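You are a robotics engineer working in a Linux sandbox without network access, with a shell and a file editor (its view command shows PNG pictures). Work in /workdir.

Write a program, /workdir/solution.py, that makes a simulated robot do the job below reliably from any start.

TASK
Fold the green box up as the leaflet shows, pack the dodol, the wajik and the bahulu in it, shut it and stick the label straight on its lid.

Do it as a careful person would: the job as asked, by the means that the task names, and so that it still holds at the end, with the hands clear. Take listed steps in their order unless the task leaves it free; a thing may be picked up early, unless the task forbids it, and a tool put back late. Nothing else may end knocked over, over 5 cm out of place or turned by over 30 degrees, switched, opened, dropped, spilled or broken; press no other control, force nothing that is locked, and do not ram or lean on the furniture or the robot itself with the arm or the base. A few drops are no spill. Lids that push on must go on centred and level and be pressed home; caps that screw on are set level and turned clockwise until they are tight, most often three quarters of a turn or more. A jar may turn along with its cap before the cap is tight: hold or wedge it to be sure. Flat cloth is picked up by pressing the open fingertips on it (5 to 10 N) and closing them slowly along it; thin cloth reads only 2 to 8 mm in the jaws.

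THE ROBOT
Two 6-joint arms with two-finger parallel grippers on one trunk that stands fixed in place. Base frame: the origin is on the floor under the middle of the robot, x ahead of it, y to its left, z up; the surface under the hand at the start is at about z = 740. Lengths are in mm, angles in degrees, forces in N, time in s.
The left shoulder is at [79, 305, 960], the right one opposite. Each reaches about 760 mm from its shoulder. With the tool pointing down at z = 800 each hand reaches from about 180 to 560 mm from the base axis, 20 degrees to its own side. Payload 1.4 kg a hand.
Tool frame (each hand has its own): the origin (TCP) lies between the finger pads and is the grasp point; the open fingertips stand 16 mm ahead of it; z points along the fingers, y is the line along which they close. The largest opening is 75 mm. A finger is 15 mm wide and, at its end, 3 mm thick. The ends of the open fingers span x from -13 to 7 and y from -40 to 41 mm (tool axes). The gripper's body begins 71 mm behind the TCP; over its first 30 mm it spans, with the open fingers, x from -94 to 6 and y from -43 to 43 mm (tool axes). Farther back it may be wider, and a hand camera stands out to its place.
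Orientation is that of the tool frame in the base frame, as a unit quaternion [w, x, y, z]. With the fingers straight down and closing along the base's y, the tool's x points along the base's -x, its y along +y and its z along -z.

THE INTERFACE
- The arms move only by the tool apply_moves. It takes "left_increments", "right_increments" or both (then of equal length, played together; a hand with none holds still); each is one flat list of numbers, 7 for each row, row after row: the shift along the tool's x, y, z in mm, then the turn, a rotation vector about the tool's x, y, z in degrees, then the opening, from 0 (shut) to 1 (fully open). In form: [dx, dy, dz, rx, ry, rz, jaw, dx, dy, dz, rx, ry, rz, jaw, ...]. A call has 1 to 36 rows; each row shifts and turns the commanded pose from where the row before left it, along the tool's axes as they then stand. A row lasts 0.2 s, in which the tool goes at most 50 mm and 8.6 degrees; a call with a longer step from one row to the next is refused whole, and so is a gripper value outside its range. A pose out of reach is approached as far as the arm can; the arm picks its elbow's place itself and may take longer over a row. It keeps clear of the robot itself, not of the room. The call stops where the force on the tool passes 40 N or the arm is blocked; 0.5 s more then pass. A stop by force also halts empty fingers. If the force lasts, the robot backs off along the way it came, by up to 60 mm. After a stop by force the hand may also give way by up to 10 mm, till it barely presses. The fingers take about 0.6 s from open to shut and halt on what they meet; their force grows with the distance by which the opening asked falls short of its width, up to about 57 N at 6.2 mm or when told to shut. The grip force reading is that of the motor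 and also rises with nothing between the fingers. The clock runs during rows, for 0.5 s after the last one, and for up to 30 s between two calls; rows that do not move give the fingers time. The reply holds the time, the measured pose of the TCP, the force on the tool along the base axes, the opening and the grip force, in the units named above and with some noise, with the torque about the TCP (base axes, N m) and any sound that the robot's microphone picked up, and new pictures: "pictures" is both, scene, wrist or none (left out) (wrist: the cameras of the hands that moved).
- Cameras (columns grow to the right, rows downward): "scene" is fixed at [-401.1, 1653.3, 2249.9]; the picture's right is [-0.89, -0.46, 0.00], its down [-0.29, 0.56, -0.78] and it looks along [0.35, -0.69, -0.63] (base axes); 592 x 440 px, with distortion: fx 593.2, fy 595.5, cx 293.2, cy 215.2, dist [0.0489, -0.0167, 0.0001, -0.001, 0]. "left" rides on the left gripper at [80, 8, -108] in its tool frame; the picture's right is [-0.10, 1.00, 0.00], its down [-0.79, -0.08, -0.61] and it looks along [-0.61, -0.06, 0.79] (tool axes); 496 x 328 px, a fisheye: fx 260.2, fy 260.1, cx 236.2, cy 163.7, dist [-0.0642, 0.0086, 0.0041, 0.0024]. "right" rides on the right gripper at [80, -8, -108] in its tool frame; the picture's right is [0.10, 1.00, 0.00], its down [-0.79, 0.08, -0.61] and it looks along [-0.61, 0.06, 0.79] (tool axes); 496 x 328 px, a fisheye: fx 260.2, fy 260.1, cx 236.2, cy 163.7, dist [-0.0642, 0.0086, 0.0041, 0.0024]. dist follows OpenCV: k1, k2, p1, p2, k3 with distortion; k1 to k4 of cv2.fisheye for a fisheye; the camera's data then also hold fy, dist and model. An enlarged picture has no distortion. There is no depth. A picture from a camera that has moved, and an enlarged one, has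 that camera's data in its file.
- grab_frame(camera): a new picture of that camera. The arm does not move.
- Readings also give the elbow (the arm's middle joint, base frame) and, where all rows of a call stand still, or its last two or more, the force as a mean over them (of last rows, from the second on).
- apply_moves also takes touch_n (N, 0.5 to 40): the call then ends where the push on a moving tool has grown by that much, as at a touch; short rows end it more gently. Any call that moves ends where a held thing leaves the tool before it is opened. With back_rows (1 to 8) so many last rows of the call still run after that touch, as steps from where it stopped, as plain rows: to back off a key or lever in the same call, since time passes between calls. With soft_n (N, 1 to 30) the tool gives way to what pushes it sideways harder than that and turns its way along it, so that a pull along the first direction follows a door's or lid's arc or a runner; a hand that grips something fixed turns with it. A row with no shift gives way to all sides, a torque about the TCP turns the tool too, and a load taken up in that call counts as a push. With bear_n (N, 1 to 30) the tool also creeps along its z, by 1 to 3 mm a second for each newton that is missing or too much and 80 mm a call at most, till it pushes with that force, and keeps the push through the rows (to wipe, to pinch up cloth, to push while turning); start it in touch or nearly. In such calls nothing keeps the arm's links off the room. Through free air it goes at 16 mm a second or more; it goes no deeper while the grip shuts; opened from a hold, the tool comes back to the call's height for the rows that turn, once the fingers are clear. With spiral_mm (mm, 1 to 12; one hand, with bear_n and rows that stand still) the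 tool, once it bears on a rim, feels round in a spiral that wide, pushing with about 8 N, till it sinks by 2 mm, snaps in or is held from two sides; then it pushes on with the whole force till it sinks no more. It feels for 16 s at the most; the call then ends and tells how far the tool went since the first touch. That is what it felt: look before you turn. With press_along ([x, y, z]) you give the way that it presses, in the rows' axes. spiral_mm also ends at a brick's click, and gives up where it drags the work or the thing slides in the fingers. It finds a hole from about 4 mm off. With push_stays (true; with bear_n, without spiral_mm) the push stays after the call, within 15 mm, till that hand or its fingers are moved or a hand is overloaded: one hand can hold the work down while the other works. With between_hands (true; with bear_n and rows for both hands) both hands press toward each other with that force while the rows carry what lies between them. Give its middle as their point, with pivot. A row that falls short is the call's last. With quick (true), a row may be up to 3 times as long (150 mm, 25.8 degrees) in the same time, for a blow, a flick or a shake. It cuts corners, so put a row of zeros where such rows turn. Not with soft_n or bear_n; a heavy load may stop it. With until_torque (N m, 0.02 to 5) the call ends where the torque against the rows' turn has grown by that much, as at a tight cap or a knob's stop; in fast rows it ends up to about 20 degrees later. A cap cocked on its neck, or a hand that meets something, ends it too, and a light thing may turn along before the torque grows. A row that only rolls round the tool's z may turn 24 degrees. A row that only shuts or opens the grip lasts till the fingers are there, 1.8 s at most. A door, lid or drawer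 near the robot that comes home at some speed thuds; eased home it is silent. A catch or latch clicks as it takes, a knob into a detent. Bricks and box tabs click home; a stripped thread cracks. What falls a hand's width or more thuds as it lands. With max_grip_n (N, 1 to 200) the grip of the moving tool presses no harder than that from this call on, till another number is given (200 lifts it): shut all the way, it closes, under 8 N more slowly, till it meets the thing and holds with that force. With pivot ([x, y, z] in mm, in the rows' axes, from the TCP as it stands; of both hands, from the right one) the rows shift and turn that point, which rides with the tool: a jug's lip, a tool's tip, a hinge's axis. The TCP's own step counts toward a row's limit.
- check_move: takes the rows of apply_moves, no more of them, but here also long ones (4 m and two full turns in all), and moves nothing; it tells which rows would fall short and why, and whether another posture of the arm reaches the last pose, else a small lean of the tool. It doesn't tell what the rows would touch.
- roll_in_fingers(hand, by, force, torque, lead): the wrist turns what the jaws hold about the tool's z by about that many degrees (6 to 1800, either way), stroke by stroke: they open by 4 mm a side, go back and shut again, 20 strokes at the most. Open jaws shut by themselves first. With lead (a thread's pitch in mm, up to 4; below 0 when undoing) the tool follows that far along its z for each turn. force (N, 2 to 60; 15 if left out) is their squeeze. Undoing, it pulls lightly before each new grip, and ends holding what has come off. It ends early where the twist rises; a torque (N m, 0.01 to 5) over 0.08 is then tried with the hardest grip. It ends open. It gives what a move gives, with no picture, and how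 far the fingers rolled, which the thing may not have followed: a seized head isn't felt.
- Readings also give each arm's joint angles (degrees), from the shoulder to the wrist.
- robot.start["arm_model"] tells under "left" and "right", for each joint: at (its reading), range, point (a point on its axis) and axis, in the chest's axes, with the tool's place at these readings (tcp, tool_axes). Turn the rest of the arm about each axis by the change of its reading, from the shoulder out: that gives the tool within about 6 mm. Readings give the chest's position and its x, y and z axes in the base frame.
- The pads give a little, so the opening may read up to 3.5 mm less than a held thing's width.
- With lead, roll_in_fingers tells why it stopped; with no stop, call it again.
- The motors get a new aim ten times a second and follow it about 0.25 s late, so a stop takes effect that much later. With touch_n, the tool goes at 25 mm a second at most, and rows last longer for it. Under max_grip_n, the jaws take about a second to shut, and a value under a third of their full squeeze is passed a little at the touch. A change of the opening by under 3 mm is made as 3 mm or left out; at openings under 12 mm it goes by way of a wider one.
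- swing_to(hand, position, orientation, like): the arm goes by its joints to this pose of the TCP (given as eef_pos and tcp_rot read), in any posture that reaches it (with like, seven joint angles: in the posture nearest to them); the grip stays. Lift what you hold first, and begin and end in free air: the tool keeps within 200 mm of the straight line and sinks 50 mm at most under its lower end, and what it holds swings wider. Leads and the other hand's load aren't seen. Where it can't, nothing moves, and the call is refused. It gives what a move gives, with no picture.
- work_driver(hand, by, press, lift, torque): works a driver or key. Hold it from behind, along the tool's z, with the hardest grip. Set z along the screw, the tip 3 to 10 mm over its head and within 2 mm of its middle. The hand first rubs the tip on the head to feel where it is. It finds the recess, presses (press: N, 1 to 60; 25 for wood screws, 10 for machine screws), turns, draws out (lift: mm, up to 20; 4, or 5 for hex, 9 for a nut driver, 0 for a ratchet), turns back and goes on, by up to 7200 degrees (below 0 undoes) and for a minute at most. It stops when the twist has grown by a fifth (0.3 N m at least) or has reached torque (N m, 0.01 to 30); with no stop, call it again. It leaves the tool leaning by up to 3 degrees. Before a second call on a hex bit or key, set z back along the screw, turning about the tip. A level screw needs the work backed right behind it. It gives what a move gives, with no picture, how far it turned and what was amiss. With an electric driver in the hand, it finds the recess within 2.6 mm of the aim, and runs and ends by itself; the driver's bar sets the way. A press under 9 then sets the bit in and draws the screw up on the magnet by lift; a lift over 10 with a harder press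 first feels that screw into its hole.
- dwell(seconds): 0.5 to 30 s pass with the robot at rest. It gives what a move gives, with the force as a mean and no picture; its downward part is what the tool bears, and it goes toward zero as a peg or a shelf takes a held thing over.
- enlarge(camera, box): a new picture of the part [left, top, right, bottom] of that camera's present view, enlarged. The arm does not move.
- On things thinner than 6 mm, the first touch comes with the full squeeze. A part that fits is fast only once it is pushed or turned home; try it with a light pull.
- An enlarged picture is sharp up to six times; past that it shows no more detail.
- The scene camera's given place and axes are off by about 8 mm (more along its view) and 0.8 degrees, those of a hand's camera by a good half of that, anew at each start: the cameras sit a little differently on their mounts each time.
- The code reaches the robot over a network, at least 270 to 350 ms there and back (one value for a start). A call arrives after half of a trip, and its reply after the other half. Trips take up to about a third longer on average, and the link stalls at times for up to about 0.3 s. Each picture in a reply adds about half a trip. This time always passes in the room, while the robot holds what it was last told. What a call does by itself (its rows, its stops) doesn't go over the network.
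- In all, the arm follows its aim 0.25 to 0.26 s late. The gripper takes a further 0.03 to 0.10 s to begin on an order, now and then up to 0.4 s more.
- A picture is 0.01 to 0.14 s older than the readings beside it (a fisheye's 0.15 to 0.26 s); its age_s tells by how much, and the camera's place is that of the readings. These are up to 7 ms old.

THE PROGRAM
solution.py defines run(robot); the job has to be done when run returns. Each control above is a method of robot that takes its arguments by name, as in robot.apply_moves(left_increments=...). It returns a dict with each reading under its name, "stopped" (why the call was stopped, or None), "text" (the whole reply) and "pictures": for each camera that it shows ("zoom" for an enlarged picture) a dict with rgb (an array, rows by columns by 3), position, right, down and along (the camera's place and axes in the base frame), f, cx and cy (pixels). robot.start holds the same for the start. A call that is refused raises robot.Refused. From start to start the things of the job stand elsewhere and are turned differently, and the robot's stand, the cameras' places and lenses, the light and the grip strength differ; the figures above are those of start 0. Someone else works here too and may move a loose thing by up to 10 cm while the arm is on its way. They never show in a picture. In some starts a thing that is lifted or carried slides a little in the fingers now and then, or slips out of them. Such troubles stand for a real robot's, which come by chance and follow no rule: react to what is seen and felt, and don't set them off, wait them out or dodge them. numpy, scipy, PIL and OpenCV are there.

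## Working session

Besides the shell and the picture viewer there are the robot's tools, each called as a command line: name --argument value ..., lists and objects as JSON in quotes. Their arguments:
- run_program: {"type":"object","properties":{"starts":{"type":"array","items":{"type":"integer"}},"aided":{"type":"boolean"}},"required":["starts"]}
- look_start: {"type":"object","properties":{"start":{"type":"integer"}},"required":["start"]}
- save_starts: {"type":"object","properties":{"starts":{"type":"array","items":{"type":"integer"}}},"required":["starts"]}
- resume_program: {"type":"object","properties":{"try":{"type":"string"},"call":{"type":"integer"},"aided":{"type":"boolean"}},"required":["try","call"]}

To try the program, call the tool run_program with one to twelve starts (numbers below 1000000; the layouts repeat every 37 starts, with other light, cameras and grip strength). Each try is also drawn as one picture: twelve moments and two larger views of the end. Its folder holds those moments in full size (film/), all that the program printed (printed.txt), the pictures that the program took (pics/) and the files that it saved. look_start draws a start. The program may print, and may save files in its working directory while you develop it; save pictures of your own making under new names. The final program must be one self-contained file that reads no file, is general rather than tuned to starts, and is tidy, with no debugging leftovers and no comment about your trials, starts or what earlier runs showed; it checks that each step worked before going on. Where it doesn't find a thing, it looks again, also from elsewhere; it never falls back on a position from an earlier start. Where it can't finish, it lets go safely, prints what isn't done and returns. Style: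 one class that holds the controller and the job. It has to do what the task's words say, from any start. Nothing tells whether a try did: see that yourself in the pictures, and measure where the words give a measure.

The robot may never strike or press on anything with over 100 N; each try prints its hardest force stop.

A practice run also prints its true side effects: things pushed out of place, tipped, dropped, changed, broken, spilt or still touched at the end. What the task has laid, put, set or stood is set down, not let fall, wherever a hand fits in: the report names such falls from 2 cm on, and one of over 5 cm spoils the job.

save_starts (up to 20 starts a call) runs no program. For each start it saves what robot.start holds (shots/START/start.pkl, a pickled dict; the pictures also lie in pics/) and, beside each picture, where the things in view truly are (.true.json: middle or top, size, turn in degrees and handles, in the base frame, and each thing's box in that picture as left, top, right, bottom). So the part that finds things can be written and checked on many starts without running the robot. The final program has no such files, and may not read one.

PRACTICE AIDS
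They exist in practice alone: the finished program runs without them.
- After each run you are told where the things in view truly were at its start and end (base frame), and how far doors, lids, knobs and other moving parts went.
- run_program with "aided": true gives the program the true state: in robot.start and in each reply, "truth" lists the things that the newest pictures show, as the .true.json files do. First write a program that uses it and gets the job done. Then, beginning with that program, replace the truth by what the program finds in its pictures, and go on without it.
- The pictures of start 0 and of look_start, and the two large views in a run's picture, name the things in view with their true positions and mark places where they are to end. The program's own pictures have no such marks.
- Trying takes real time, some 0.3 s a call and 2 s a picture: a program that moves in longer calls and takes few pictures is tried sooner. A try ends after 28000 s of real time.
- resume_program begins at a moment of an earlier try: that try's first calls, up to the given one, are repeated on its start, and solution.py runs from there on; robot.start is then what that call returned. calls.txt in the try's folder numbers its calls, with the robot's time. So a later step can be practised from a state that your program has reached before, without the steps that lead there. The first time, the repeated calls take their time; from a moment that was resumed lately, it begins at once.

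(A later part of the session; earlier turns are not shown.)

```bash
cd /workdir; cat sim/sim.py sim/par.py sim/tr.py sim/go.py sim/s1.py; cat many.sh ck.sh sim/lg.sh
```

```text
"""My own rough stand-in for the robot, for catching logic errors. Units inside MuJoCo: m."""
import glob, json, pickle, os, sys, time
import mujoco as mj
exec(''.join(open(f).read() for f in sorted(glob.glob('/workdir/src/[0-2]*.py'))))
from scipy.spatial import ConvexHull
def S(v): return ' '.join('%.6g' % x for x in np.ravel(v))
def PQ(M): q = Rotation.from_matrix(M[:3, :3]).as_quat(); return f'pos="{S(M[:3, 3] / 1e3)}" quat="{S(q[[3, 0, 1, 2]])}"'
def cube(lo, hi): return np.array([(x, y, z) for x in (lo[0], hi[0]) for y in (lo[1], hi[1]) for z in (lo[2], hi[2])], float)
def prism(o, z0, z1): return np.array([(*p, z) for p in o for z in (z0, z1)], float)
TN = lambda n: 'green box ' + {'front': 'front wall', 'back': 'back wall', 'tuck': 'tuck flap'}.get(n, n.replace('inner', 'inner wall').replace('outer', 'outer wall').replace('top', 'wall top').replace('wing', 'lid wing'))
exec(open('/workdir/sim/par.py').read())
class Refused(Exception): pass
class Robot:
    Refused = Refused
    def __init__(s, start):
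        n = start % 37; s.rng = R = np.random.default_rng(start)
        s.st0 = st = pickle.load(open(f'/workdir/shots/{n}/start.pkl', 'rb')); s.P = P = Packer(SimpleNamespace(start=st))
        T = {t['name']: t for f in glob.glob(f'/workdir/shots/{n}/pics/*.true.json') for t in json.load(open(f))['things']}
        s.meshes, s.polys, s.warned = [], [], {}
        def geom(body, name, V, rgb, mu=.5, mass=None, ct=(1, 1), extra=''):
            V = np.array(V, float); H = ConvexHull(V); k = len(s.meshes); s.meshes.append(f'<mesh name="m{k}" vertex="{S(V[H.vertices] / 1e3)}"/>')
            if rgb is not None:
                for eq in np.unique(H.equations.round(4), axis=0):
                    F = V[abs(V @ eq[:3] + eq[3]) < .06]; c = F.mean(0); u = unit(F[0] - c); F = F[np.argsort(np.arctan2((F - c) @ np.cross(eq[:3], u), (F - c) @ u))]
                    s.polys.append((body, F, eq[:3], np.array(rgb, float)))
            lo, hi = V.min(0), V.max(0); isbox = abs(H.volume - np.prod(hi - lo)) < 1e-3 * H.volume
            shape = f'type="box" pos="{S((lo + hi) / 2e3)}" size="{S((hi - lo) / 2e3)}"' if isbox else f'type="mesh" mesh="m{k}"'
            return f'<geom name="{name}#{k}" {shape} friction="{mu} .005 .0001" mass="{mass if mass is not None else H.volume * 1e-9 * CARD_DENSITY}" contype="{ct[0]}" conaffinity="{ct[1]}" {extra}/>'
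        X_ = '<geom name="table#" type="plane" pos="0 0 .74" size="2 2 .1" friction=".55 .005 .0001" contype="1" conaffinity="7"/>'
        s.polys.append(('world', cube((120, -900, 740), (1000, 900, 740))[[0, 2, 6, 4]], Z, np.array((165, 165, 170.))))
        X_ += geom('world', 'plate', cube(PLATE[0], PLATE[1]), (45, 45, 50), ct=(1, 7))
        lab = T.get('label', dict(centre=[400, -380, 815], yaw=-90)); s.label0 = L = planar(*lab['centre'][:2], lab['yaw'], 815)
        s.feeder = F = L @ shift(FEEDER_OFF)
        for V, rgb in FEEDER: X_ += geom('world', 'feeder', carry(F, V), rgb, ct=(1, 7))
        s.leaflet = LF = planar(*LEAFLETS.get(n, (720, 0, 0)))
        for V, rgb in LEAFLET: X_ += geom('world', 'leaflet', carry(LF, V), rgb, ct=(1, 7))
        s.err, act, eq = {}, '', ''
        for h in HANDS:
            a = P.arms[h]; s.err[h] = e = R.normal(0, 1, 24) * np.r_[[2.2] * 6, .5, .5, .5, 10, 10, 3, .3, .3, .3, 3, 2.5, 5, [0] * 6] + ARM_MEAN
            X_ += f'<body {PQ(P.base(a, e))}>'
            for i in range(6):
                X_ += f'<body name="{h}{i}" gravcomp="1"><inertial pos="{S(a.points[min(i + 1, 5)] / 1e3)}" mass="{(.3, .6, .6, .3, .2, .5)[i]}" diaginertia=".002 .002 .002"/><joint name="{h}{i}" pos="{S(a.points[i] / 1e3)}" axis="{S(a.axes[i])}" damping="{(6, 6, 5, .7, .7, .6)[i]}" armature="{(.03, .03, .03, .005, .005, .005)[i]}" frictionloss="{DEAD_BAND[i] / SOFTNESS[i] * R.uniform(.8, 1.25)}" solimpfriction=".99 .999 .001"/>'
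                act += f'<position name="{h}{i}" joint="{h}{i}" kp="{np.degrees(1 / (SOFTNESS[i] * R.uniform(.96, 1.04) + GIVE[i]))}"/>'
            X_ += f'<body name="{h}" {PQ(a.tool)} gravcomp="1">'; D = (38, 38, 42); c = (2, 1 + 4)
            X_ += geom(h, h + ' palm', cube((-94, -43, -108), (6, 43, -86)), D, mass=.1, ct=c) + geom(h, h + ' motor', prism([(-44 + 28.5 * cos(k), 28.5 * sin(k)) for k in range(0, 360, 45)], -211, -108), D, mass=.1, ct=c)
            X_ += geom(h, h + ' camera', cube((74, 8 * SIDE[h] - 11, -147), (97, 8 * SIDE[h] + 11, -125)), None, mass=.02, ct=c) + geom(h, h + ' stalk', cube((-20, -4, -146), (80, 4, -138)), None, mass=.02, ct=c)
            for sg in (1, -1):
                b = f'{h}f{sg}'; m = np.array((1, sg, 1))
                X_ += f'<body name="{b}" gravcomp="1"><joint name="{b}" type="slide" axis="0 {sg} 0" range="-.001 .0375" damping="60" armature=".5"/>'
                lv = lambda z, x, t: [(u, v, z) for u in (x, 6.3) for v in (.3, t)]
                X_ += geom(b, h + ' finger', np.array(lv(0, -7, 2.7) + lv(-28, -28, 7)) * m, D, MU_FINGER, .02, c, 'priority="1" solimp=".99 .999 .0005"') + geom(b, h + ' finger', np.array(lv(-28, -28, 7) + lv(-74, -62, 24.5)) * m, D, MU_FINGER, .02, c, 'priority="1" solimp=".99 .999 .0005"')
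                X_ += geom(b, h + ' pad', np.array([(u, v, z) for z, x in ((-.5, -6.5), (-PAD, -6.5 - .7 * PAD)) for u in (x, 6) for v in (0, 1)]) * m, None, MU_PAD, .005, c, 'priority="2" condim="4" solimp=".99 .999 .0005"') + '</body>'
            X_ += '</body>' * 8; eq += f'<joint joint1="{h}f1" joint2="{h}f-1" solref=".004 1" solimp=".99 .999 .001"/>'
            act += f'<position name="{h}jaw" joint="{h}f1" kp="36000" forcerange="-80 80"/>'
        G = (38, 98, 62)
        def panel(name):
            p = P.panels[name]; o = p.outline; x = f'<body name="{name}">' if p.parent else f'<body name="floor" {PQ(planar(*T["green box"]["centre"][:2], T["green box"]["yaw"]))}><freejoint/>'
            if p.parent:
                x += f'<joint name="{name}" pos="{S(p.hinge / 1e3)}" axis="{S(p.axis)}" range="{LIMITS[0]} {LIMITS[1]}" damping=".002" armature="2e-5" stiffness=".1" solreflimit=".004 1"/>'
            if name == 'front': parts = [cube((-97, -117.3, 0), (-11, -54.1, 3)), cube((11, -117.3, 0), (97, -54.1, 3)), cube((-11, -107, 0), (11, -54.1, 3))]
            elif name == 'floor': parts = [cube((-98.3, -54.1, 0), (98.3, 54.1, 3))]
            elif 'inner' in name: parts = [prism(np.clip(o, -INNER_END, INNER_END), 0, 3)]
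            else: parts = [prism(o, 0, 3)]
            x += ''.join(geom(name, name, V, G, MU_CARD, ct=(4, 7)) for V in parts)
            if name == 'floor':
                for sx in (1, -1):
                    for sy in (1, -1): s.polys.append((name, np.c_[np.array(SLOT[:4]) * (sx, sy), [3.05] * 4], Z, np.array((110, 112, 115.))))
            if 'inner' in name:
                for sy in (1, -1): s.polys += [(name, np.array([(x_ * p.way[0], y * sy, z) for x_, y in ((INNER_END, 18.5), (232, 18.5), (232, 38.5), (INNER_END, 38.5))]), Z * np.sign(z - 1), np.array(G, float)) for z in (0, 3)]
            return x + ''.join(panel(k) for k, v in P.panels.items() if v.parent == name) + '</body>'
        X_ += panel('floor')
        for i, (k, rgb, m) in enumerate((('dodol', (70, 42, 28), .08), ('wajik', (205, 165, 60), .07), ('bahulu', (150, 35, 45), .02))):
            t = T.get(k, dict(centre=[300 + 110 * i, 480], yaw=40 * i))
            X_ += f'<body name="{k}" {PQ(planar(*t["centre"][:2], t["yaw"], 749.1))}><freejoint/>' + geom(k, k, cube((-23, -42.5, -9), (23, 42.5, 9)), rgb, .6, m, (4, 7)) + '</body>'
            s.polys.append((k, cube((-17, -19, 9.1), (17, 19, 9.1))[[0, 2, 6, 4]], Z, np.array((215, 212, 200.))))
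        X_ += f'<body name="label" gravcomp="1" {PQ(L)}><freejoint/><inertial pos="0 0 0" mass=".002" diaginertia="1e-5 1e-5 1e-5"/>' + geom('label', 'label', cube((-30, -40, 0.1), (30, 40, .7)), (225, 220, 205), .8, .002, (0, 0)) + '</body>'
        eq += ''
        for h in HANDS: eq += f'<connect name="{h} tab" body1="{h} inner" body2="floor" anchor="0 0 0" active="false" solref=".005 1"/>'
        s.m = m = mj.MjModel.from_xml_string(f'<mujoco><compiler angle="degree" autolimits="true"/><option timestep=".002" integrator="implicitfast" cone="elliptic" impratio="{IMPRATIO}" noslip_iterations="4"><flag multiccd="enable"/></option><default><geom solref=".005 1" solimp=".95 .99 .001"/></default><asset>{"".join(s.meshes)}</asset><worldbody>{X_}</worldbody><equality>{eq}</equality><actuator>{act}</actuator></mujoco>')
        s.d = d = mj.MjData(m); s.ja = {h: np.array([m.joint(f'{h}{i}').qposadr[0] for i in range(6)]) for h in HANDS}
        s.cn = list(P.panels)[1:]; s.cj = np.array([m.joint(k).id for k in s.cn]); s.ca = m.jnt_qposadr[s.cj]
        s.clen = np.array([P.panels[k].length for k in s.cn]) * R.uniform(.8, 1.25); s.rest = np.zeros(len(s.cn)); s.peak = np.zeros(len(s.cn))
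        s.cmd, s.aim, s.jaw, s.grip, s.jawnow, s.hist, s.sounds, s.frames = {}, {}, dict.fromkeys(HANDS, 1.), dict.fromkeys(HANDS, 57.), dict.fromkeys(HANDS, 1.), [], [], []
        for h in HANDS:
            s.cmd[h] = P.read_pose(h) @ shift(0, 0, -TIP); s.aim[h] = q = P.joints(h); d.qpos[s.ja[h]] = np.radians(q - P.arms[h].at + s.offset(h, q))
            for sg in (1, -1): d.joint(f'{h}f{sg}').qpos = .0375
        s.rays = {}; s.gname = [m.geom(i).name.split('#')[0] for i in range(m.ngeom)]; s.pinch = {}; s.cpu = time.process_time(); s.calls = 0; s.hooks = []
        s.idle(.5); s.start = dict(s.reply(HANDS), arm_model=st['arm_model']); s.start['pictures']['scene'] = st['pictures']['scene']
    def __getstate__(s): return {k: v for k, v in s.__dict__.items() if k not in ('P', 'rays', 'frames')}
    def __setstate__(s, v): s.__dict__.update(v); s.P = Packer(SimpleNamespace(start=s.st0)); s.rays = {}; s.frames = []; s.cpu = time.process_time()
    def offset(s, h, q): return s.err[h][:6] + s.err[h][18:] * s.P.torques(s.P.arms[h], q)
    def q(s, h): q = np.degrees(s.d.qpos[s.ja[h]]) + s.P.arms[h].at; i = s.m.actuator(h + '0').id; return q - s.offset(h, q - s.err[h][:6]) + GIVE * s.d.actuator_force[i:i + 6]
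    def B(s, name): b = s.d.body(name); return pose(b.xmat.reshape(3, 3), b.xpos * 1e3)
    def warn(s, k, v=0):
        if v >= s.warned.get(k, -1) * 1.5 + .5 or k not in s.warned: s.warned[k] = v; print(f'   SIM t={s.d.time:.1f} call {s.calls}: {k} {v:.1f}', file=s.log if hasattr(s, 'log') else sys.stdout)
    def force(s, h):
        F = np.zeros(3); f = np.zeros(6)
        for i, c in enumerate(s.d.contact):
            a, b = (s.gname[g] for g in c.geom); pa, pb = (x.split()[0] == h and x.split()[-1] in ('finger', 'pad', 'palm', 'motor', 'camera', 'stalk') for x in (a, b))
            if pa == pb: continue
            mj.mj_contactForce(s.m, s.d, i, f); F += c.frame.reshape(3, 3).T @ f[:3] * (1 if pb else -1); own, oth = (b, a) if pb else (a, b)
            if f[0] > .2 and (own.split()[-1] not in ('finger', 'pad') or oth in ('plate', 'feeder', 'leaflet')): s.warn(f'{own} touches {oth}', f[0])
        return F
    def felt(s, h):
        i = s.m.actuator(h + '0').id; M, pts, ax = s.P.chain(s.P.arms[h], s.q(h)); J = np.c_[np.cross(ax, M[:3, 3] - pts) / 1e3, ax]
        return -np.linalg.solve(J, s.d.actuator_force[i:i + 6] - s.m.dof_damping[s.ja[h]] * s.d.qvel[s.ja[h]])[:3]
    def tick(s):
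        m, d = s.m, s.d; s.hist = (s.hist + [dict(s.aim)])[-9:]
        for h in HANDS:
            q = s.hist[0][h]; i = m.actuator(h + '0').id; d.ctrl[i:i + 6] = np.radians(q - s.P.arms[h].at + s.offset(h, q))
            s.jawnow[h] += np.clip(s.jaw[h] - s.jawnow[h], -1, 1).clip(*np.array((-1, 1)) * .02 / (.6 if s.grip[h] > 50 else 1)); w = d.joint(h + 'f1').qpos[0]
            d.ctrl[i + 6] = max(s.jawnow[h] * .0375 - (.0032 if s.jawnow[h] < .005 else 0), w - 2 * s.grip[h] / 36000 - .0001); s.jawnow[h] = max(s.jawnow[h], w / .0375 - .1) if w > .0035 else s.jawnow[h]
        crease(s, np.degrees(d.qpos[s.ca]), .02); extras(s)
        mj.mj_step(m, d, 10)
    def idle(s, t):
        for _ in range(int(t / .02 + .5)): s.tick()
    def lag(s): t = time.process_time() - s.cpu; s.calls += 1; s.idle(.16 + min(t, 2)); [f(s) for f in s.hooks]
    def apply_moves(s, left_increments=None, right_increments=None, max_grip_n=None, pictures=None, touch_n=None, quick=False):
        rows = {h: np.reshape(r, (-1, 7)) for h, r in zip(HANDS, (left_increments, right_increments)) if r is not None}; s.lag(); stopped = None; more = {}
        for h, r in rows.items():
            if len(r) > 36 or norm(r[:, :3]).max() > 50 * (1 + 2 * quick) or norm(r[:, 3:6]).max() > 8.6 * (1 + 2 * quick) or r[:, 6].min() < 0 or r[:, 6].max() > 1: raise Refused('bad rows')
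            if max_grip_n: s.grip[h] = min(max_grip_n, 57)
        F0 = {h: s.felt(h) for h in rows}
        for i in range(len(r)):
            a0, a1 = dict(s.aim), {}
            for h, r in rows.items():
                s.cmd[h] = s.cmd[h] @ motion(r[i, [3, 4, 5, 0, 1, 2]]); a1[h], spare = s.P.solve(s.P.arms[h], s.cmd[h] @ shift(0, 0, TIP)); s.jaw[h] = r[i, 6]
                if spare < -3: s.warn(h + ' out of reach', -spare)
            for h in rows:
                c = s.P.balls(h, a1[h], s.jaw[h] * 75); o = OTHER[h]; c2 = s.P.balls(o, a1.get(o, s.aim[o]), s.jaw[o] * 75); rad = r2 = s.P.radii
                g = (box_distance(c, *PLATE) - rad).min(), (norm(c[:, None] - c2) - rad[:, None] - r2).min()
                if g[0] < 16: s.warn(h + ' near plate', 16 - g[0])
                if g[1] < 22: s.warn('arms near', 22 - g[1])
            n = 10 if not touch_n else max(10, int(max(norm(r[i, :3]) for r in rows.values()) * 2))
            for k in range(n):
                for h in rows: s.aim[h] = a0[h] + (a1[h] - a0[h]) * (k + 1) / n
                s.tick()
            T = {h: s.force(h) for h in rows}; F = {h: s.felt(h) for h in rows}
            for h in rows:
                if norm(F[h]) > 33: s.warn(f'{h} row {i} felt {F[h].round()} true {T[h].round()}') if norm(F[h] - T[h]) > 12 or norm(F[h]) > 40 else 0
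            if any(norm(F[h]) > 40 or (touch_n and norm(F[h] - F0[h]) > touch_n) for h in rows):
                stopped = 'force'
                for h in rows: s.aim[h] = s.q(h); s.cmd[h] = s.P.chain(s.P.arms[h], s.aim[h])[0] @ shift(0, 0, -TIP)
                break
        s.idle(.66); return s.reply(list(rows) if pictures in ('wrist', 'both') else (), stopped)
    def dwell(s, seconds): s.lag(); s.idle(seconds); return s.reply(())
    def grab_frame(s, camera): s.lag(); r = s.reply([camera]); s.idle(.3); s.cpu = time.process_time(); return r
    def reply(s, cams, stopped=None):
        r = {'stopped': stopped, 't': round(s.d.time, 1), 'chest position': [0, 0, 960.], 'pictures': {}, 'text': ''}
        for h in HANDS:
            M = s.P.chain(s.P.arms[h], s.q(h))[0]; q = Rotation.from_matrix(M[:3, :3]).as_quat(); w = s.d.joint(h + 'f1').qpos[0] * 2e3; w = max(w, 2.) if sum(s.gname[g] == h + ' pad' and s.gname[o] in s.cn for c in s.d.contact for g, o in (c.geom, c.geom[::-1])) > 1 else w
            r.update({h + '_eef_pos': carry(M, (0, 0, -TIP)).round(1).tolist(), h + '_tcp_rot': q[[3, 0, 1, 2]].round(3).tolist(), h + '_wrist_force': (s.felt(h) + s.rng.normal(0, .3, 3)).round(1).tolist(), h + '_grip_width': round(max(w, 0), 1), h + '_gripper_force': abs(s.d.actuator(h + 'jaw').force[0]) / 2})
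            if h in cams:
                c = dict(s.st0['pictures'][h]); E = M @ s.P.arms[h].mount; c.update(position=E[:3, 3], right=E[:3, 0], down=E[:3, 1], along=E[:3, 2])
                c['rgb'] = s.render(s.B(h) @ s.P.arms[h].mount @ motion(s.err[h][12:18]), c, h); r['pictures'][h] = c
        if s.sounds: r['sound'] = ', '.join(s.sounds); s.sounds = []
        r['truth'] = [dict(name=TN(k), now=v) for k, v in zip(s.cn, np.degrees(s.d.qpos[s.ca]))]
        for k in ('floor', 'dodol', 'wajik', 'bahulu', 'label'):
            M = s.B(k); r['truth'].append(dict(name='green box' if k == 'floor' else k, centre=(M[:3, 3] + Z * 1.5 * (k == 'floor')).tolist(), yaw=heading(M), tilt=round(np.degrees(np.arccos(min(1, M[2, 2]))))))
        if getattr(s, 'film', False): s.frames.append((s.calls, s.d.qpos.copy()))
        s.cpu = time.process_time(); return r
    def render(s, E, cam, key, size=(496, 328), over=2):
        w, h = size[0] * over, size[1] * over
        if key not in s.rays:
            uv = (np.stack(np.meshgrid(np.arange(w), np.arange(h)), -1) + .5) / over - .5; p = (uv - (cam['cx'], cam['cy'])) / (cam['f'], cam.get('fy', cam['f'])); r = norm(p) + 1e-9
            if cam.get('model') == 'fisheye':
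                t = np.linspace(0, 1.6, 400); k = cam['dist']; t = np.interp(r, t * (1 + t**2 * (k[0] + t**2 * (k[1] + t**2 * (k[2] + t**2 * k[3])))), t)
            else: t = np.arctan(r)
            s.rays[key] = np.dstack([p * (np.sin(t) / r)[..., None], np.cos(t)]).astype(np.float32)
        rays = s.rays[key]; img = np.full((h, w, 3), 90, np.uint8); zb = np.full((h, w), 1e9, np.float32); Ei = inv(E); Ms = {}
        for body, F, n, rgb in s.polys:
            if body not in Ms: Ms[body] = s.B(body)
            M = Ei @ Ms[body]; V = F @ M[:3, :3].T + M[:3, 3]; nc = M[:3, :3] @ n; dd = nc @ V[0]
            if dd >= 0 or V[:, 2].max() < 5: continue
            V2 = np.roll(V, -1, 0); x0, y0, x1, y1 = 0, 0, w, h
            if V[:, 2].min() > 5:
                px = (project(cam, V + (V2 - V) * np.linspace(0, 1, 7)[:, None, None]).reshape(-1, 2) + .5) * over
                (x0, y0), (x1, y1) = np.clip(px.min(0) - 4, 0, (w, h)).astype(int), np.clip(px.max(0) + 5, 0, (w, h)).astype(int)
                if x1 <= x0 or y1 <= y0: continue
            N = np.cross(V, V2); N *= np.sign(N @ V.mean(0))[:, None]; D = rays[y0:y1, x0:x1] @ np.c_[nc, N.T].astype(np.float32)
            t = np.float32(dd) / np.minimum(D[..., 0], -1e-6); ok = t < zb[y0:y1, x0:x1]
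            for k in range(1, D.shape[2]): ok &= D[..., k] >= 0
            nw = Ms[body][:3, :3] @ n; zb[y0:y1, x0:x1][ok] = t[ok]; img[y0:y1, x0:x1][ok] = np.clip(rgb * (.62 + .3 * max(0, nw @ unit((.3, .2, .9))) + .12 * abs(nw @ unit((-.6, .7, .2)))), 0, 255)
        img = cv2.resize(img, size, interpolation=cv2.INTER_AREA).astype(np.float32)
        return np.clip(cv2.GaussianBlur(img, (0, 0), .6) + s.rng.normal(0, 2, img.shape), 0, 255).astype(np.uint8)
    def snap(s, frm=(-120, 420, 330), size=(420, 320), f=480):
        c = s.B('floor')[:3, 3] + (0, 0, 60); al = unit(-np.array(frm, float)); rt = unit(np.cross(al, Z))
        return s.render(pose(np.c_[rt, np.cross(al, rt), al], c + frm), dict(f=f, cx=size[0] / 2, cy=size[1] / 2), ('s', size, f), size, 1)
CARD_DENSITY, MU_CARD, MU_FINGER, MU_PAD, PAD, IMPRATIO, LIMITS, INNER_END = 190, .5, .55, 1.0, 30, 10, (-150, 170), 227.5
FEEDER_OFF = (0, 42.5, -75)
FEEDER = [(cube((-59, -59, 0), (59, 61, 74.9)), (50, 52, 58))]
LEAFLETS = {}
LEAFLET = [(carry(swing(np.zeros(3), Y, 25.), cube((0, -150, 0), (4, 150, 220))), (200, 200, 195))]
def crease(s, a, dt):
    p = s.peak = np.clip(s.peak, a - 15, a + 15); s.peak += (a - p) * dt / 10 * (abs(a - .6 * p) > .4 * abs(p) + 6)
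    s.m.qpos_spring[s.ca] = np.radians(.6 * s.peak) if not RATCHET else np.radians(ratchet(s, a, dt)); s.m.jnt_stiffness[s.cj] = 0.75e-3 * s.clen * [3.5 if "top" in k else 1 for k in s.cn]
RATCHET = True
def ratchet(s, a, dt):
    r = s.rest
    r = np.where(a > 15, np.maximum(r, .6 * (a - 15)), np.where(a < -15, np.minimum(r, .6 * (a + 15)), r))
    r = r + np.where(a > 0, np.maximum(.6 * a - r, 0), np.minimum(.6 * a - r, 0)) * dt / 10 * (abs(a - r) > 4)
    s.rest = r; return r
def extras(s):
    m, d = s.m, s.d
    for h in HANDS:
        e = m.equality(h + ' tab').id
        if not d.eq_active[e]:
            p = np.array([-SIDE[h] * 227.5, 0, 1.5]); w = carry(inv(s.B('floor')) @ s.B(h + ' inner'), p)
            if abs(w[0]) > 89 and w[2] < 9 and abs(w[0]) < 100:
                m.eq_data[e, :3] = p / 1e3; m.eq_data[e, 3:6] = w / 1e3; d.eq_active[e] = 1; s.sounds.append('click')
    st = vars(s).setdefault('lab', ['feeder', s.label0])
    for h in HANDS:
        T = s.B(h); w = d.joint(h + 'f1').qpos[0] * 2e3
        if st[0] == 'feeder' and w < 1.5 and norm(T[:3, 3] - carry(st[1], (0, -25, 0))) < 12: st[0] = h
        elif st[0] == h:
            st[1] = T @ pose(np.c_[X, Z, -Y], (0, 0, 23))
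            if w > 8: st[:] = 'lid', pose(aimed(Z, np.cross(T[:3, 2], Z)), T[:3, 3] * (1, 1, 0) + unit(T[:3, 2] * (1, 1, 0)) * 23 + Z * (743.3 if T[2, 3] < 775 else 806.5))
    a = m.jnt_qposadr[m.body('label').jntadr[0]]; d.qpos[a:a + 3] = st[1][:3, 3] / 1e3; d.qpos[a + 3:a + 7] = Rotation.from_matrix(st[1][:3, :3]).as_quat()[[3, 0, 1, 2]]; a = m.jnt_dofadr[m.body('label').jntadr[0]]; d.qvel[a:a + 6] = 0
"""Harness for single-step trials: from tr import *; p, r = fresh(start, angles, place)"""
import sys, os, time, pickle, traceback
os.environ['OPENBLAS_NUM_THREADS'] = '1'; sys.path.insert(0, '/workdir/sim'); import sim
from sim import *
d = '/workdir/sim/out/run_start9_' + os.environ.get('TAG', 't'); os.makedirs(d, exist_ok=True); os.chdir(d); open('prog.py', 'w').write(open('/workdir/solution.py').read()); sys.path.insert(0, d)
import prog
pre = dict(inner=45, top=8); pre2 = dict(pre, wing=88, tuck=82); pre3 = dict(pre2, front=83); pre4 = dict(pre3, back=82, lid=-62); pre6 = dict(pre4, front_ear=80, back_ear=80)
pre7 = dict(pre6, outer=90, top=90, inner=90, front=88, back=88, front_ear=90, back_ear=90)
def fresh(n, angles, place, seed=0, clear=True):
    state, r, calls = pickle.load(open(f'/workdir/sim/out/run_start{n}/ck0.pkl', 'rb')); p = prog.Dev(r)
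    p.__dict__.update({a: b for a, b in state.items() if a not in ('robot', 'panels', 'edges', 'hand', 'fingers', 'radii', 'rim')}); p.robot.n = calls; p.random = np.random.default_rng(seed)
    r.film = True; r.log = prog.OUT
    for name, v in angles.items():
        name = name.replace('_', ' ')
        for m in [name] if name in p.angles else ['left ' + name, 'right ' + name]: p.angles[m] = v; i = r.cn.index(m); r.d.qpos[r.ca[i]] = np.radians(v); r.rest[i] = v; p.unsure[m] = 3.
    for h in HANDS: p.park(h)
    def setb(body, P): a = r.m.jnt_qposadr[r.m.body(body).jntadr[0]]; r.d.qpos[a:a + 3] = P[:3, 3] / 1e3; r.d.qpos[a + 3:a + 7] = Rotation.from_matrix(P[:3, :3]).as_quat()[[3, 0, 1, 2]]
    r.setb = setb if False else None
    P = planar(*place, 740.05); setb('floor', inv(p.offset) @ P)
    if clear:
        for i, k in enumerate(prog.SWEETS): setb(k, planar(300 + 100 * i, 800, 0, 749.1)); p.note(k, None)
    r.d.qvel[:] = 0; mj.mj_forward(r.m, r.d); r.idle(1); p.box_places.append(np.array(place, float)); p.touched = True; p.adjust(); p.wait(.5); p.inspect('left', {})
    return p, r
def do(p, step, move=False):
    job = p.arrange(step, p.box)
    if not job: return None
    b0 = prog.true_place(p); ok = 'ok'
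    try: job.step.run(job)
    except prog.Snag as e: ok = str(e)[:30]; p.recover(e)
    p.wait(.5); return job, ok, prog.true_place(p) - b0
def keep(r): pickle.dump(r.frames, open('frames.pkl', 'wb'))
def resume(n, k, tag=''):
    state, r, calls = pickle.load(open(f'/workdir/sim/out/run_start{n}{tag}/ck{k}.pkl', 'rb')); p = prog.Dev(r)
    p.__dict__.update({a: b for a, b in state.items() if a not in ('robot', 'panels', 'edges', 'hand', 'fingers', 'radii', 'rim')}); p.robot.n = calls; r.film = True; r.log = prog.OUT
    return p, r
def show(views, name='/workdir/v/f.png', cols=3):
    ims = [np.uint8(v.rgb * (0.6 + 0.4 * v.free[..., None])) for v in views if v is not None]
    while len(ims) % cols: ims.append(ims[0] * 0)
    cv2.imwrite(name, np.vstack([np.hstack(ims[i:i + cols]) for i in range(0, len(ims), cols)])[..., ::-1])
"""go.py start [checkpoint [state place [steps]]]: runs solution.py on my stand-in, in sim/out/run_startN (TAG=x: run_startN_x)"""
import sys, os, time
os.environ['OPENBLAS_NUM_THREADS'] = '1'; sys.path.insert(0, '/workdir/sim'); import sim, pickle, traceback
from sim import *
n = int(sys.argv[1]); src = open('/workdir/solution.py').read(); base = f'/workdir/sim/out/run_start{n}'
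d = base + ('_' + os.environ['TAG'] if 'TAG' in os.environ else ''); os.makedirs(d, exist_ok=True); os.chdir(d); open('prog.py', 'w').write(src); sys.path.insert(0, d)
t = time.time(); import prog
pre = dict(inner=33, top=20); pre2 = dict(pre, wing=88, tuck=86); pre3 = dict(pre2, front=84); pre4 = dict(pre3, back=84, lid=-60); pre5 = dict(pre4, front=84); pre6 = dict(pre5, front_ear=80, back_ear=80)
pre7 = dict(pre6, outer=90, top=90, inner=90, front=88, back=88, front_ear=90, back_ear=90)
if len(sys.argv) > 2:
    k = int(sys.argv[2]); f = f'ck{k}.pkl'; state, r, calls = pickle.load(open(f if k and os.path.exists(f) else base + '/' + f, 'rb')); p = prog.Dev(r); p.__dict__.update({a: b for a, b in state.items() if a not in ('robot', 'panels', 'edges', 'hand', 'fingers', 'radii', 'rim')}); p.robot.n = calls
    if len(sys.argv) > 3:
        for name, v in eval(sys.argv[3]).items():
            name = name.replace('_', ' ')
            for m in [name] if name in p.angles else ['left ' + name, 'right ' + name]: p.angles[m] = v; i = r.cn.index(m); r.d.qpos[r.ca[i]] = np.radians(v); r.rest[i] = v; p.unsure[m] = 3.
        for h in HANDS: p.park(h)
        P = planar(*eval(sys.argv[4]), 740.05); a = r.m.jnt_qposadr[r.m.body('floor').jntadr[0]]; r.d.qpos[a:a + 3] = P[:3, 3] / 1e3; r.d.qpos[a + 3:a + 7] = Rotation.from_matrix(P[:3, :3]).as_quat()[[3, 0, 1, 2]]
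        r.d.qvel[:] = 0; mj.mj_forward(r.m, r.d); r.idle(1); p.box_places.append(np.array(eval(sys.argv[4]), float)); p.touched = True; p.adjust(); p.wait(.5); p.inspect('left', {})
        if len(sys.argv) > 5: prog.STEPS = int(sys.argv[5]) + vars(p).get("k", 0)
else: r = sim.Robot(n)
r.film = True; r.log = prog.OUT
try: prog.experiment(p, k or .1) if len(sys.argv) > 2 else prog.run(r)
except Exception: prog.say(traceback.format_exc())
finally: pickle.dump(r.frames, open('frames.pkl', 'wb')); print(n, 'robot', round(r.d.time), 's; real', round(time.time() - t), 's; calls', r.calls)
from tr import *
p, r = fresh(9, dict(pre7, lid=-66), eval(sys.argv[1]))
for i, k in enumerate(prog.SWEETS):
    a = r.m.jnt_qposadr[r.m.body(k).jntadr[0]]; P = inv(p.offset) @ p.box @ planar((i - 1) * 54, 3, 0, 12.3); r.d.qpos[a:a + 3] = P[:3, 3] / 1e3; r.d.qpos[a + 3:a + 7] = Rotation.from_matrix(P[:3, :3]).as_quat()[[3, 0, 1, 2]]; p.note(k, p.box @ planar((i - 1) * 54, 3, 0, 0))
for i in range(5):
    try:
        if p.shut_lid(): break
    except Exception: print(traceback.format_exc()[-200:])
    print({k: (round(p.angles[k]), round(p.now(k))) for k in ('lid', 'tuck', 'left wing', 'right wing')})
keep(r)
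#!/bin/bash
# many.sh starts: runs solution.py on the stand-in and sums up
cd /workdir
for n in "$@"; do python3 sim/go.py $n $K & [ $(jobs -r | wc -l) -ge 2 ] && wait -n; done; wait
for n in "$@"; do ./sm.sh sim/out/run_start$n/out.txt | sed -E 's/ (lt|rt|li|ri)=\S+//g' | cut -c1-150; grep -m1 -A40 Traceback sim/out/run_start$n/out.txt | grep -m1 -B5 -E '^[A-Za-z_.]*(Error|Snag)'; done
#!/bin/bash
# fresh ck0 for some starts
cd /workdir; cp solution.py /tmp/keep.py; echo "STEPS = 1
def experiment(p, first=0): start_up(p); checkpoint(p, 0)" >> solution.py
for n in "$@"; do python3 sim/go.py $n & [ $(jobs -r | wc -l) -ge 2 ] && wait -n; done; wait; cp /tmp/keep.py solution.py
sed -E 's/ (fw|bw|l[fboiw][a-z]{0,2}|r[a-z]{1,3}|llw)=(88|89|90|87|86|91)\.[0-9]//g' /workdir/sim/out/run_start9_$1/out.txt | grep -v '  look' | cut -c1-210 | tail -${2:-24}
```

```bash
cd /workdir; ls runs | tail -5
```

```text
026_start25
026_start4
026_start5
026_start8
026_start9
```

```bash
cd /workdir; cat src/25_things.py; sed -n 1,157p src/00_head.py | grep -E '^def |^[A-Z]' ; cat ed.py sm.sh
```

```text
    # ---------------------------------------------------------------- seeing the other things

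    def footprints(self, view, mask):
        """For each whole blob of a mask, the rectangle (pose, sides) on which it stands if it is as high as a sweet."""
        eye, whole = self.eye(view), cv2.erode(view.free, np.ones((5, 5), np.uint8), borderValue=0)
        for blob in cv2.findContours(mask, cv2.RETR_EXTERNAL, cv2.CHAIN_APPROX_NONE)[0]:
            ways = rays(view.camera, blob[:, 0]) @ eye[:3, :3].T
            if len(blob) < 50 or ways[:, 2].max() > -0.12 or whole[blob[:, 0, 1], blob[:, 0, 0]].mean() < 0.95:
                continue
            area, cut = cv2.intersectConvexConvex(*(
                cv2.convexHull(np.float32(eye[:2, 3] + ways[:, :2] / ways[:, 2:] * (TABLE + z - eye[2, 3]))) for z in (0, SWEET[2])))
            if area > 500:
                middle, sides, yaw = cv2.minAreaRect(cut)
                yield planar(*middle, yaw + 90 * (sides[0] > sides[1])), np.sort(sides)

    def wrappers(self, view):
        """For each sweet, the pixels that have the colour of its wrapper."""
        red, green, blue = np.moveaxis(view.rgb / self.arms[view.hand].white, -1, 0)
        warm, hue = (red - blue > 0.26 * red + 0.02) & (red > green), (green - blue) / np.maximum(red - blue, 1e-3)
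        return {name: warm & (hue > low) & (hue < high) for name, (low, high) in SWEETS.items()}

    def notice(self, view):
        """Notes the sweets that a view shows whole. Returns their poses."""
        found = {}
        for name, mask in self.wrappers(view).items():
            mask = cv2.morphologyEx(np.uint8(mask) * view.free, cv2.MORPH_OPEN, np.ones((2, 2), np.uint8))
            options = []
            for place, sides in self.footprints(view, cv2.morphologyEx(mask, cv2.MORPH_CLOSE, np.ones((7, 7), np.uint8))):
                far = norm(place[:3, 3] - self.eye(view)[:3, 3])
                off = abs(sides - SWEET[:2]).max() / (4.2 + 0.012 * far + 15 * self.in_tray(place))
                if off < 1 and far < 700 and self.table_edge < place[0, 3] < self.table_edge + 620:
                    options.append((off, far, place))
            if options:
                _, far, found[name] = min(options, key=lambda option: option[0])
                old_far, old = self.things.get(name, (999, np.eye(4)))
                if far < max(old_far, 330) or norm(old[:3, 3] - found[name][:3, 3]) > 0.04 * far:
                    self.note(name, found[name], far)
        return found

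    def spot_label(self, view, middle, reach, on_lid=False):
        """The pose of the light label within reach of a point: on the dark lid, or standing out from the dark feeder."""
        red, eye = view.rgb[..., 0] / np.percentile(view.rgb[..., 0], 90), self.eye(view)
        light = np.where(view.free & (on_lid | (view.green < 0.2 * view.light + 3)), red, np.nan)

        def shades(places, points):
            frames = inv(eye) @ planar(*places.T, middle[2])
            return sample(light, project(view.camera, carry(frames, np.c_[points, 0 * points[:, 0]])))

        def share(hits, values):
            return hits.sum(1) / (hits.shape[1] - 0.5 * np.isnan(values).sum(1))

        def match(places):
            paper, ground = shades(places, np.transpose(choices((-21, 0, 21), (-5, 10, 22, 33)))), shades(places, dark)
            around = shades(places, beyond)
            hidden = (carry(inv(planar(*places.T)), eye[:3, 3])[:, :2] - (0, 44)) @ np.sign(np.fix((beyond - (0, 44)) / 70)).T > 50
            around = np.where(hidden | on_lid, np.nan, around)
            return share(paper > 0.6, paper) * share(ground < 0.55, ground) ** 2 * (1 - (around < 0.45).sum(1) / 6).clip(0)

        dark = np.transpose(choices((-46, -40, 40, 46), (2, 22, 44)))
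        dark = np.vstack([dark, -dark] if on_lid else [dark, np.transpose(choices((-44, -15, 15, 44), (52, 70, 86)))])
        beyond = np.array([(x, y) for x in (-76, 76) for y in (5, 30, 58, 85)] + [(x, y) for x in (-44, -14, 14, 44) for y in (-56, 118)])
        places = np.stack(choices(*(np.arange(-reach, reach, 10.0) + v for v in middle[:2]), [0]), -1)
        places = places[(places[:, 0] > self.table_edge + 40) & (norm(places[:, :2] - eye[:2, 3]) < 1.8 * (eye[2, 3] - middle[2]))]
        ring = np.c_[cos(np.arange(0, 360, 30)), sin(np.arange(0, 360, 30))]
        places = places[((shades(places, 20 * ring) > 0.6).sum(1) > 6) & ((shades(places, 56 * ring) < 0.55).sum(1) > 3)]
        if not len(places):
            return None
        places = (places[:, None] + np.outer(np.arange(0, 360, 15), Z)).reshape(-1, 3)
        places = places[np.argsort(-match(places))[:8]]
        rim = np.array([(1, -1), (1, 1), (-1, 1), (-1, -1), (1, -1)]) * LABEL / 2
        points, ways = dotted(rim if on_lid else np.maximum(rim[:4], (-99, -6)), 5)
        for size in (6, 4, 3, 2, 1, 0.6, 0.4):
            places = np.vstack([places, np.repeat(places, 60, 0) + self.random.normal(0, size, (60 * len(places), 3))])
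            inner, outer = (shades(places, points + ways[:, ::-1] * (d, -d)) for d in (-min(size, 1) - 0.6, size + 0.8))
            places = places[np.argsort(-np.nan_to_num(inner - outer).mean(1) - match(places) * min(size / 2, 1))[:8]]
        return planar(*places[0], middle[2]) if match(places[:1])[0] > 0.75 else None

    def seek_label(self):
        """Finds the label on its feeder and looks at it from close by."""
        for attempt in range(20):
            place = self.things.get("label", (0, None))[1]
            if place is not None and attempt % 5 < 4:
                view = self.view_of("right", place, np.r_[LABEL + 30, 0], (190, 260))
            else:
                place = planar(self.table_edge + self.random.uniform(150, 380), self.random.uniform(-480, -200), 0)
                view = self.view_of("right", place, np.array([200, 200, 0]), (340, 430))
            if view and self.note_label(view) < 300 and norm(six(inv(place) @ self.things["label"][1]) * (3, 3, 3, 1, 1, 1)) < 9:
                return
        raise Snag("the label can't be found")

    def note_label(self, view):
        """Notes the label and its feeder if a view shows them. Returns how far from the camera they are."""
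        place = self.spot_label(view, (self.table_edge + 300, -350, TABLE + FEEDER[2]), 330)
        if place is None:
            return 999
        self.note("label", place)
        self.note("feeder", place @ shift(0, 40, -FEEDER[2]))
        return norm(place[:3, 3] - self.eye(view)[:3, 3])

    def in_tray(self, place):
        return self.angles["left outer"] > 60 and (abs(carry(inv(self.box), place[:3, 3])[:2]) < (80, 40)).all()

    def note(self, name, place, far=999):
        """Keeps a thing's pose, and from how far it was seen. A sweet may be in the box; with no pose it is in the hand."""
        for known in (self.things, self.obstacles, self.packed):
            known.pop(name, None)
        if place is None:
            return
        if name in SWEETS and self.in_tray(place):
            self.packed[name] = shift(0, 0, 2 * HALF_CARD) @ inv(self.box) @ place
        else:
            self.things[name] = far, place
            self.obstacles[name] = block(place, {"feeder": FEEDER + 4, "label": np.r_[LABEL, 1]}.get(name, SWEET))

    def view_of(self, h, place, size, far):
        """Takes a hand's camera to where it sees a block whole, as nearly from above as it can."""
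        goals, ways = self.vantages(h, place[:3, 3], far, 1500, 42, 0.38)
        corners = carry(inv(self.box) @ place, np.transpose(choices((-0.6, 0, 0.6), (-0.6, 0, 0.6), (0, 1))) * size)
        eyes = goals @ self.arms[h].mount
        ways += 400 * (1 - unit(eyes[:, :3, 3] - place[:3, 3])[:, 2]) + self.random.uniform(0, 40, len(ways))
        near, poses = np.argsort(ways)[:70], list(self.folded().values())
        unseen = np.array([1 - self.in_sight(h, goals[k], corners, poses).mean() for k in near])
        for k in near[np.argsort(ways[near] + 1500 * unseen)[:4]]:
            with suppress(Snag):
                self.reach(h, goals[k], OPEN)
                return self.shoot(h)
        return None

    def view_inside(self):
        """A view of the inside of the tray. The box's place is taken anew from it."""
        view = self.view_of("left", self.box @ shift(0, 0, 21), np.array([130, 76, 0]), (215, 290))
        if view and self.look("left", view):
            view.found = self.notice(view)
        return view

    def seek(self, name):
        """Looks at a sweet from close by. If it isn't there, looks in the box and all over the table."""
        spots = [(x, y) for y in (320, 120, 480, -100) for x in (self.table_edge + 130, self.table_edge + 340)]
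        for attempt in range(24):
            if name in self.things and attempt % 3 < 2:
                place = self.things[name][1]
                view = self.view_of("left" if place[1, 3] > -60 else "right", place, SWEET, (210, 290))
            elif self.angles["left outer"] > 60 and attempt % 6 in (0, 2):
                view = self.view_inside()
            else:
                spots.append(spots.pop(0))
                view = self.view_of("left", planar(*spots[-1], 0), np.array([200, 200, 0]), (340, 430))
            if view and name in view.found and norm(self.eye(view)[:3, 3] - view.found[name][:3, 3]) < 380:
                return self.note(name, view.found[name], 300)
        raise Snag(f"the {name} can't be found")

    def find_table_edge(self, views):
        """The x of the table's near edge: where most views show the plain top ending, on the way to the robot."""
        floor = carry(self.box, np.c_[self.panels["floor"].outline, np.zeros(4)])
        xs, votes = np.arange(min(floor[:, 0].min(), 330) + 50, 90, -2), 0
        for view in views:
            eye = self.eye(view)
            past_plate = (xs + np.outer((PLATE[0][2] - TABLE, PLATE[1][2] - TABLE), eye[0, 3] - xs) / (eye[2, 3] - TABLE)).min(0)
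            local = carry(inv(eye), np.stack(np.meshgrid(xs, np.arange(-400.0, 400, 8), [TABLE]), -1)[:, :, 0])
            pixels = project(view.camera, local).astype(np.float32)
            rgb, free = (cv2.remap(image, pixels[..., 0], pixels[..., 1], cv2.INTER_LINEAR)
                         for image in (view.rgb / self.arms[view.hand].white, view.free))
            free = (free > 0) & (unit(local)[..., 2] > 0.55) & (past_plate > PLATE[1][0] + 18)
            steps = norm(cv2.blur(rgb[:, 3:] - rgb[:, :-3], (1, 3)))
            plain = (free & (rgb.min(-1) > np.maximum(0.8 * rgb.max(-1), 0.4)))[:, :-3] & (steps < 0.07)
            run = np.lib.stride_tricks.sliding_window_view(plain[:, :-4], 10, 1).all(-1)
            coloured = rgb.min(-1) < 0.65 * rgb.max(-1) - 0.03
            votes = votes + (run & (steps[:, 12:-1] > 0.12) & (free & ~coloured)[:, 16:]).sum(0)
        votes = np.convolve(votes, np.ones(5), "same")
        return xs[13 + votes.argmax()] if votes.max() > 40 else xs[0] - 50
Lengths are in mm, angles in degrees, forces in N. The box frame lies on the table under the
HANDS = ("left", "right")
OTHER = {"left": "right", "right": "left"}
SIDE = {"left": 1, "right": -1}
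X, Y, Z = np.eye(3)
TABLE = 740.0
TIP = 17.3
OPEN = 75.0
def sin(a):
def cos(a):
def wrap(a):
def norm(v):
def unit(v):
def dot(a, b):
def pose(turn=np.eye(3), place=(0, 0, 0)):
def shift(*v):
def spin(axis, angle):
def swing(point, axis, angle):
def inv(m):
def carry(m, points):
def motion(v):
def six(m):
def planar(x, y, yaw, z=TABLE):
def heading(m):
def project(camera, points):
def rays(camera, pixels):
def camera_pose(camera):
def sample(image, pixels, outside=np.nan):
def dotted(line, gap):
def peak(score, offsets, reach):
def edit(f,*pairs):
    f='/workdir/'+(f if '/' in f else 'src/'+f); s=open(f).read()
    for a,b in pairs:
        if isinstance(a,tuple):
            i=s.index(a[0]); j=s.index(a[1],i) if a[1] else len(s); s=s[:i]+b+s[j:]
        else:
            assert a in s,(f,a); s=s.replace(a,b)
    open(f,'w').write(s)
#!/bin/bash
# sm.sh file: one line per step
python3 - "$@" <<'PY'
import sys,re
for f in sys.argv[1:]:
    print('#',f); cur=''; n=0
    for l in open(f):
        l=l.rstrip()
        if l.startswith('==='):
            print(cur[:260]); m=re.match(r'=== (.*) by (\w)\w+ t=(\d+)\S* cost (\S+) along (\[.*?\]) box (\[.*?\])(.*)',l); cur=f"{m[3]} {m[1]} {m[2]} {re.sub(r'[.]\d','',' '.join((m[6]+m[7]).split()))}"; n=None
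        elif re.match(r'\[\d+\] (near|pinch|first|over)',l) and n is None: n=re.match(r'\[(\d+)',l)[1]; cur+=f' c{n}'
        elif 'look' in l and '~' in l and 'NEW' in l: cur+=' | '+' '.join(re.findall(r'\w+=\S+\)',l))
        elif 'NONE' in l: cur+=' NONE'
        elif any(k in l for k in ('SNAG','SIM ','STOPPED','SOUND','Error','DONE')): cur+=' !'+' '.join(l.split()).replace('SIM ','')[:70]
    print(cur[:400])
PY
```

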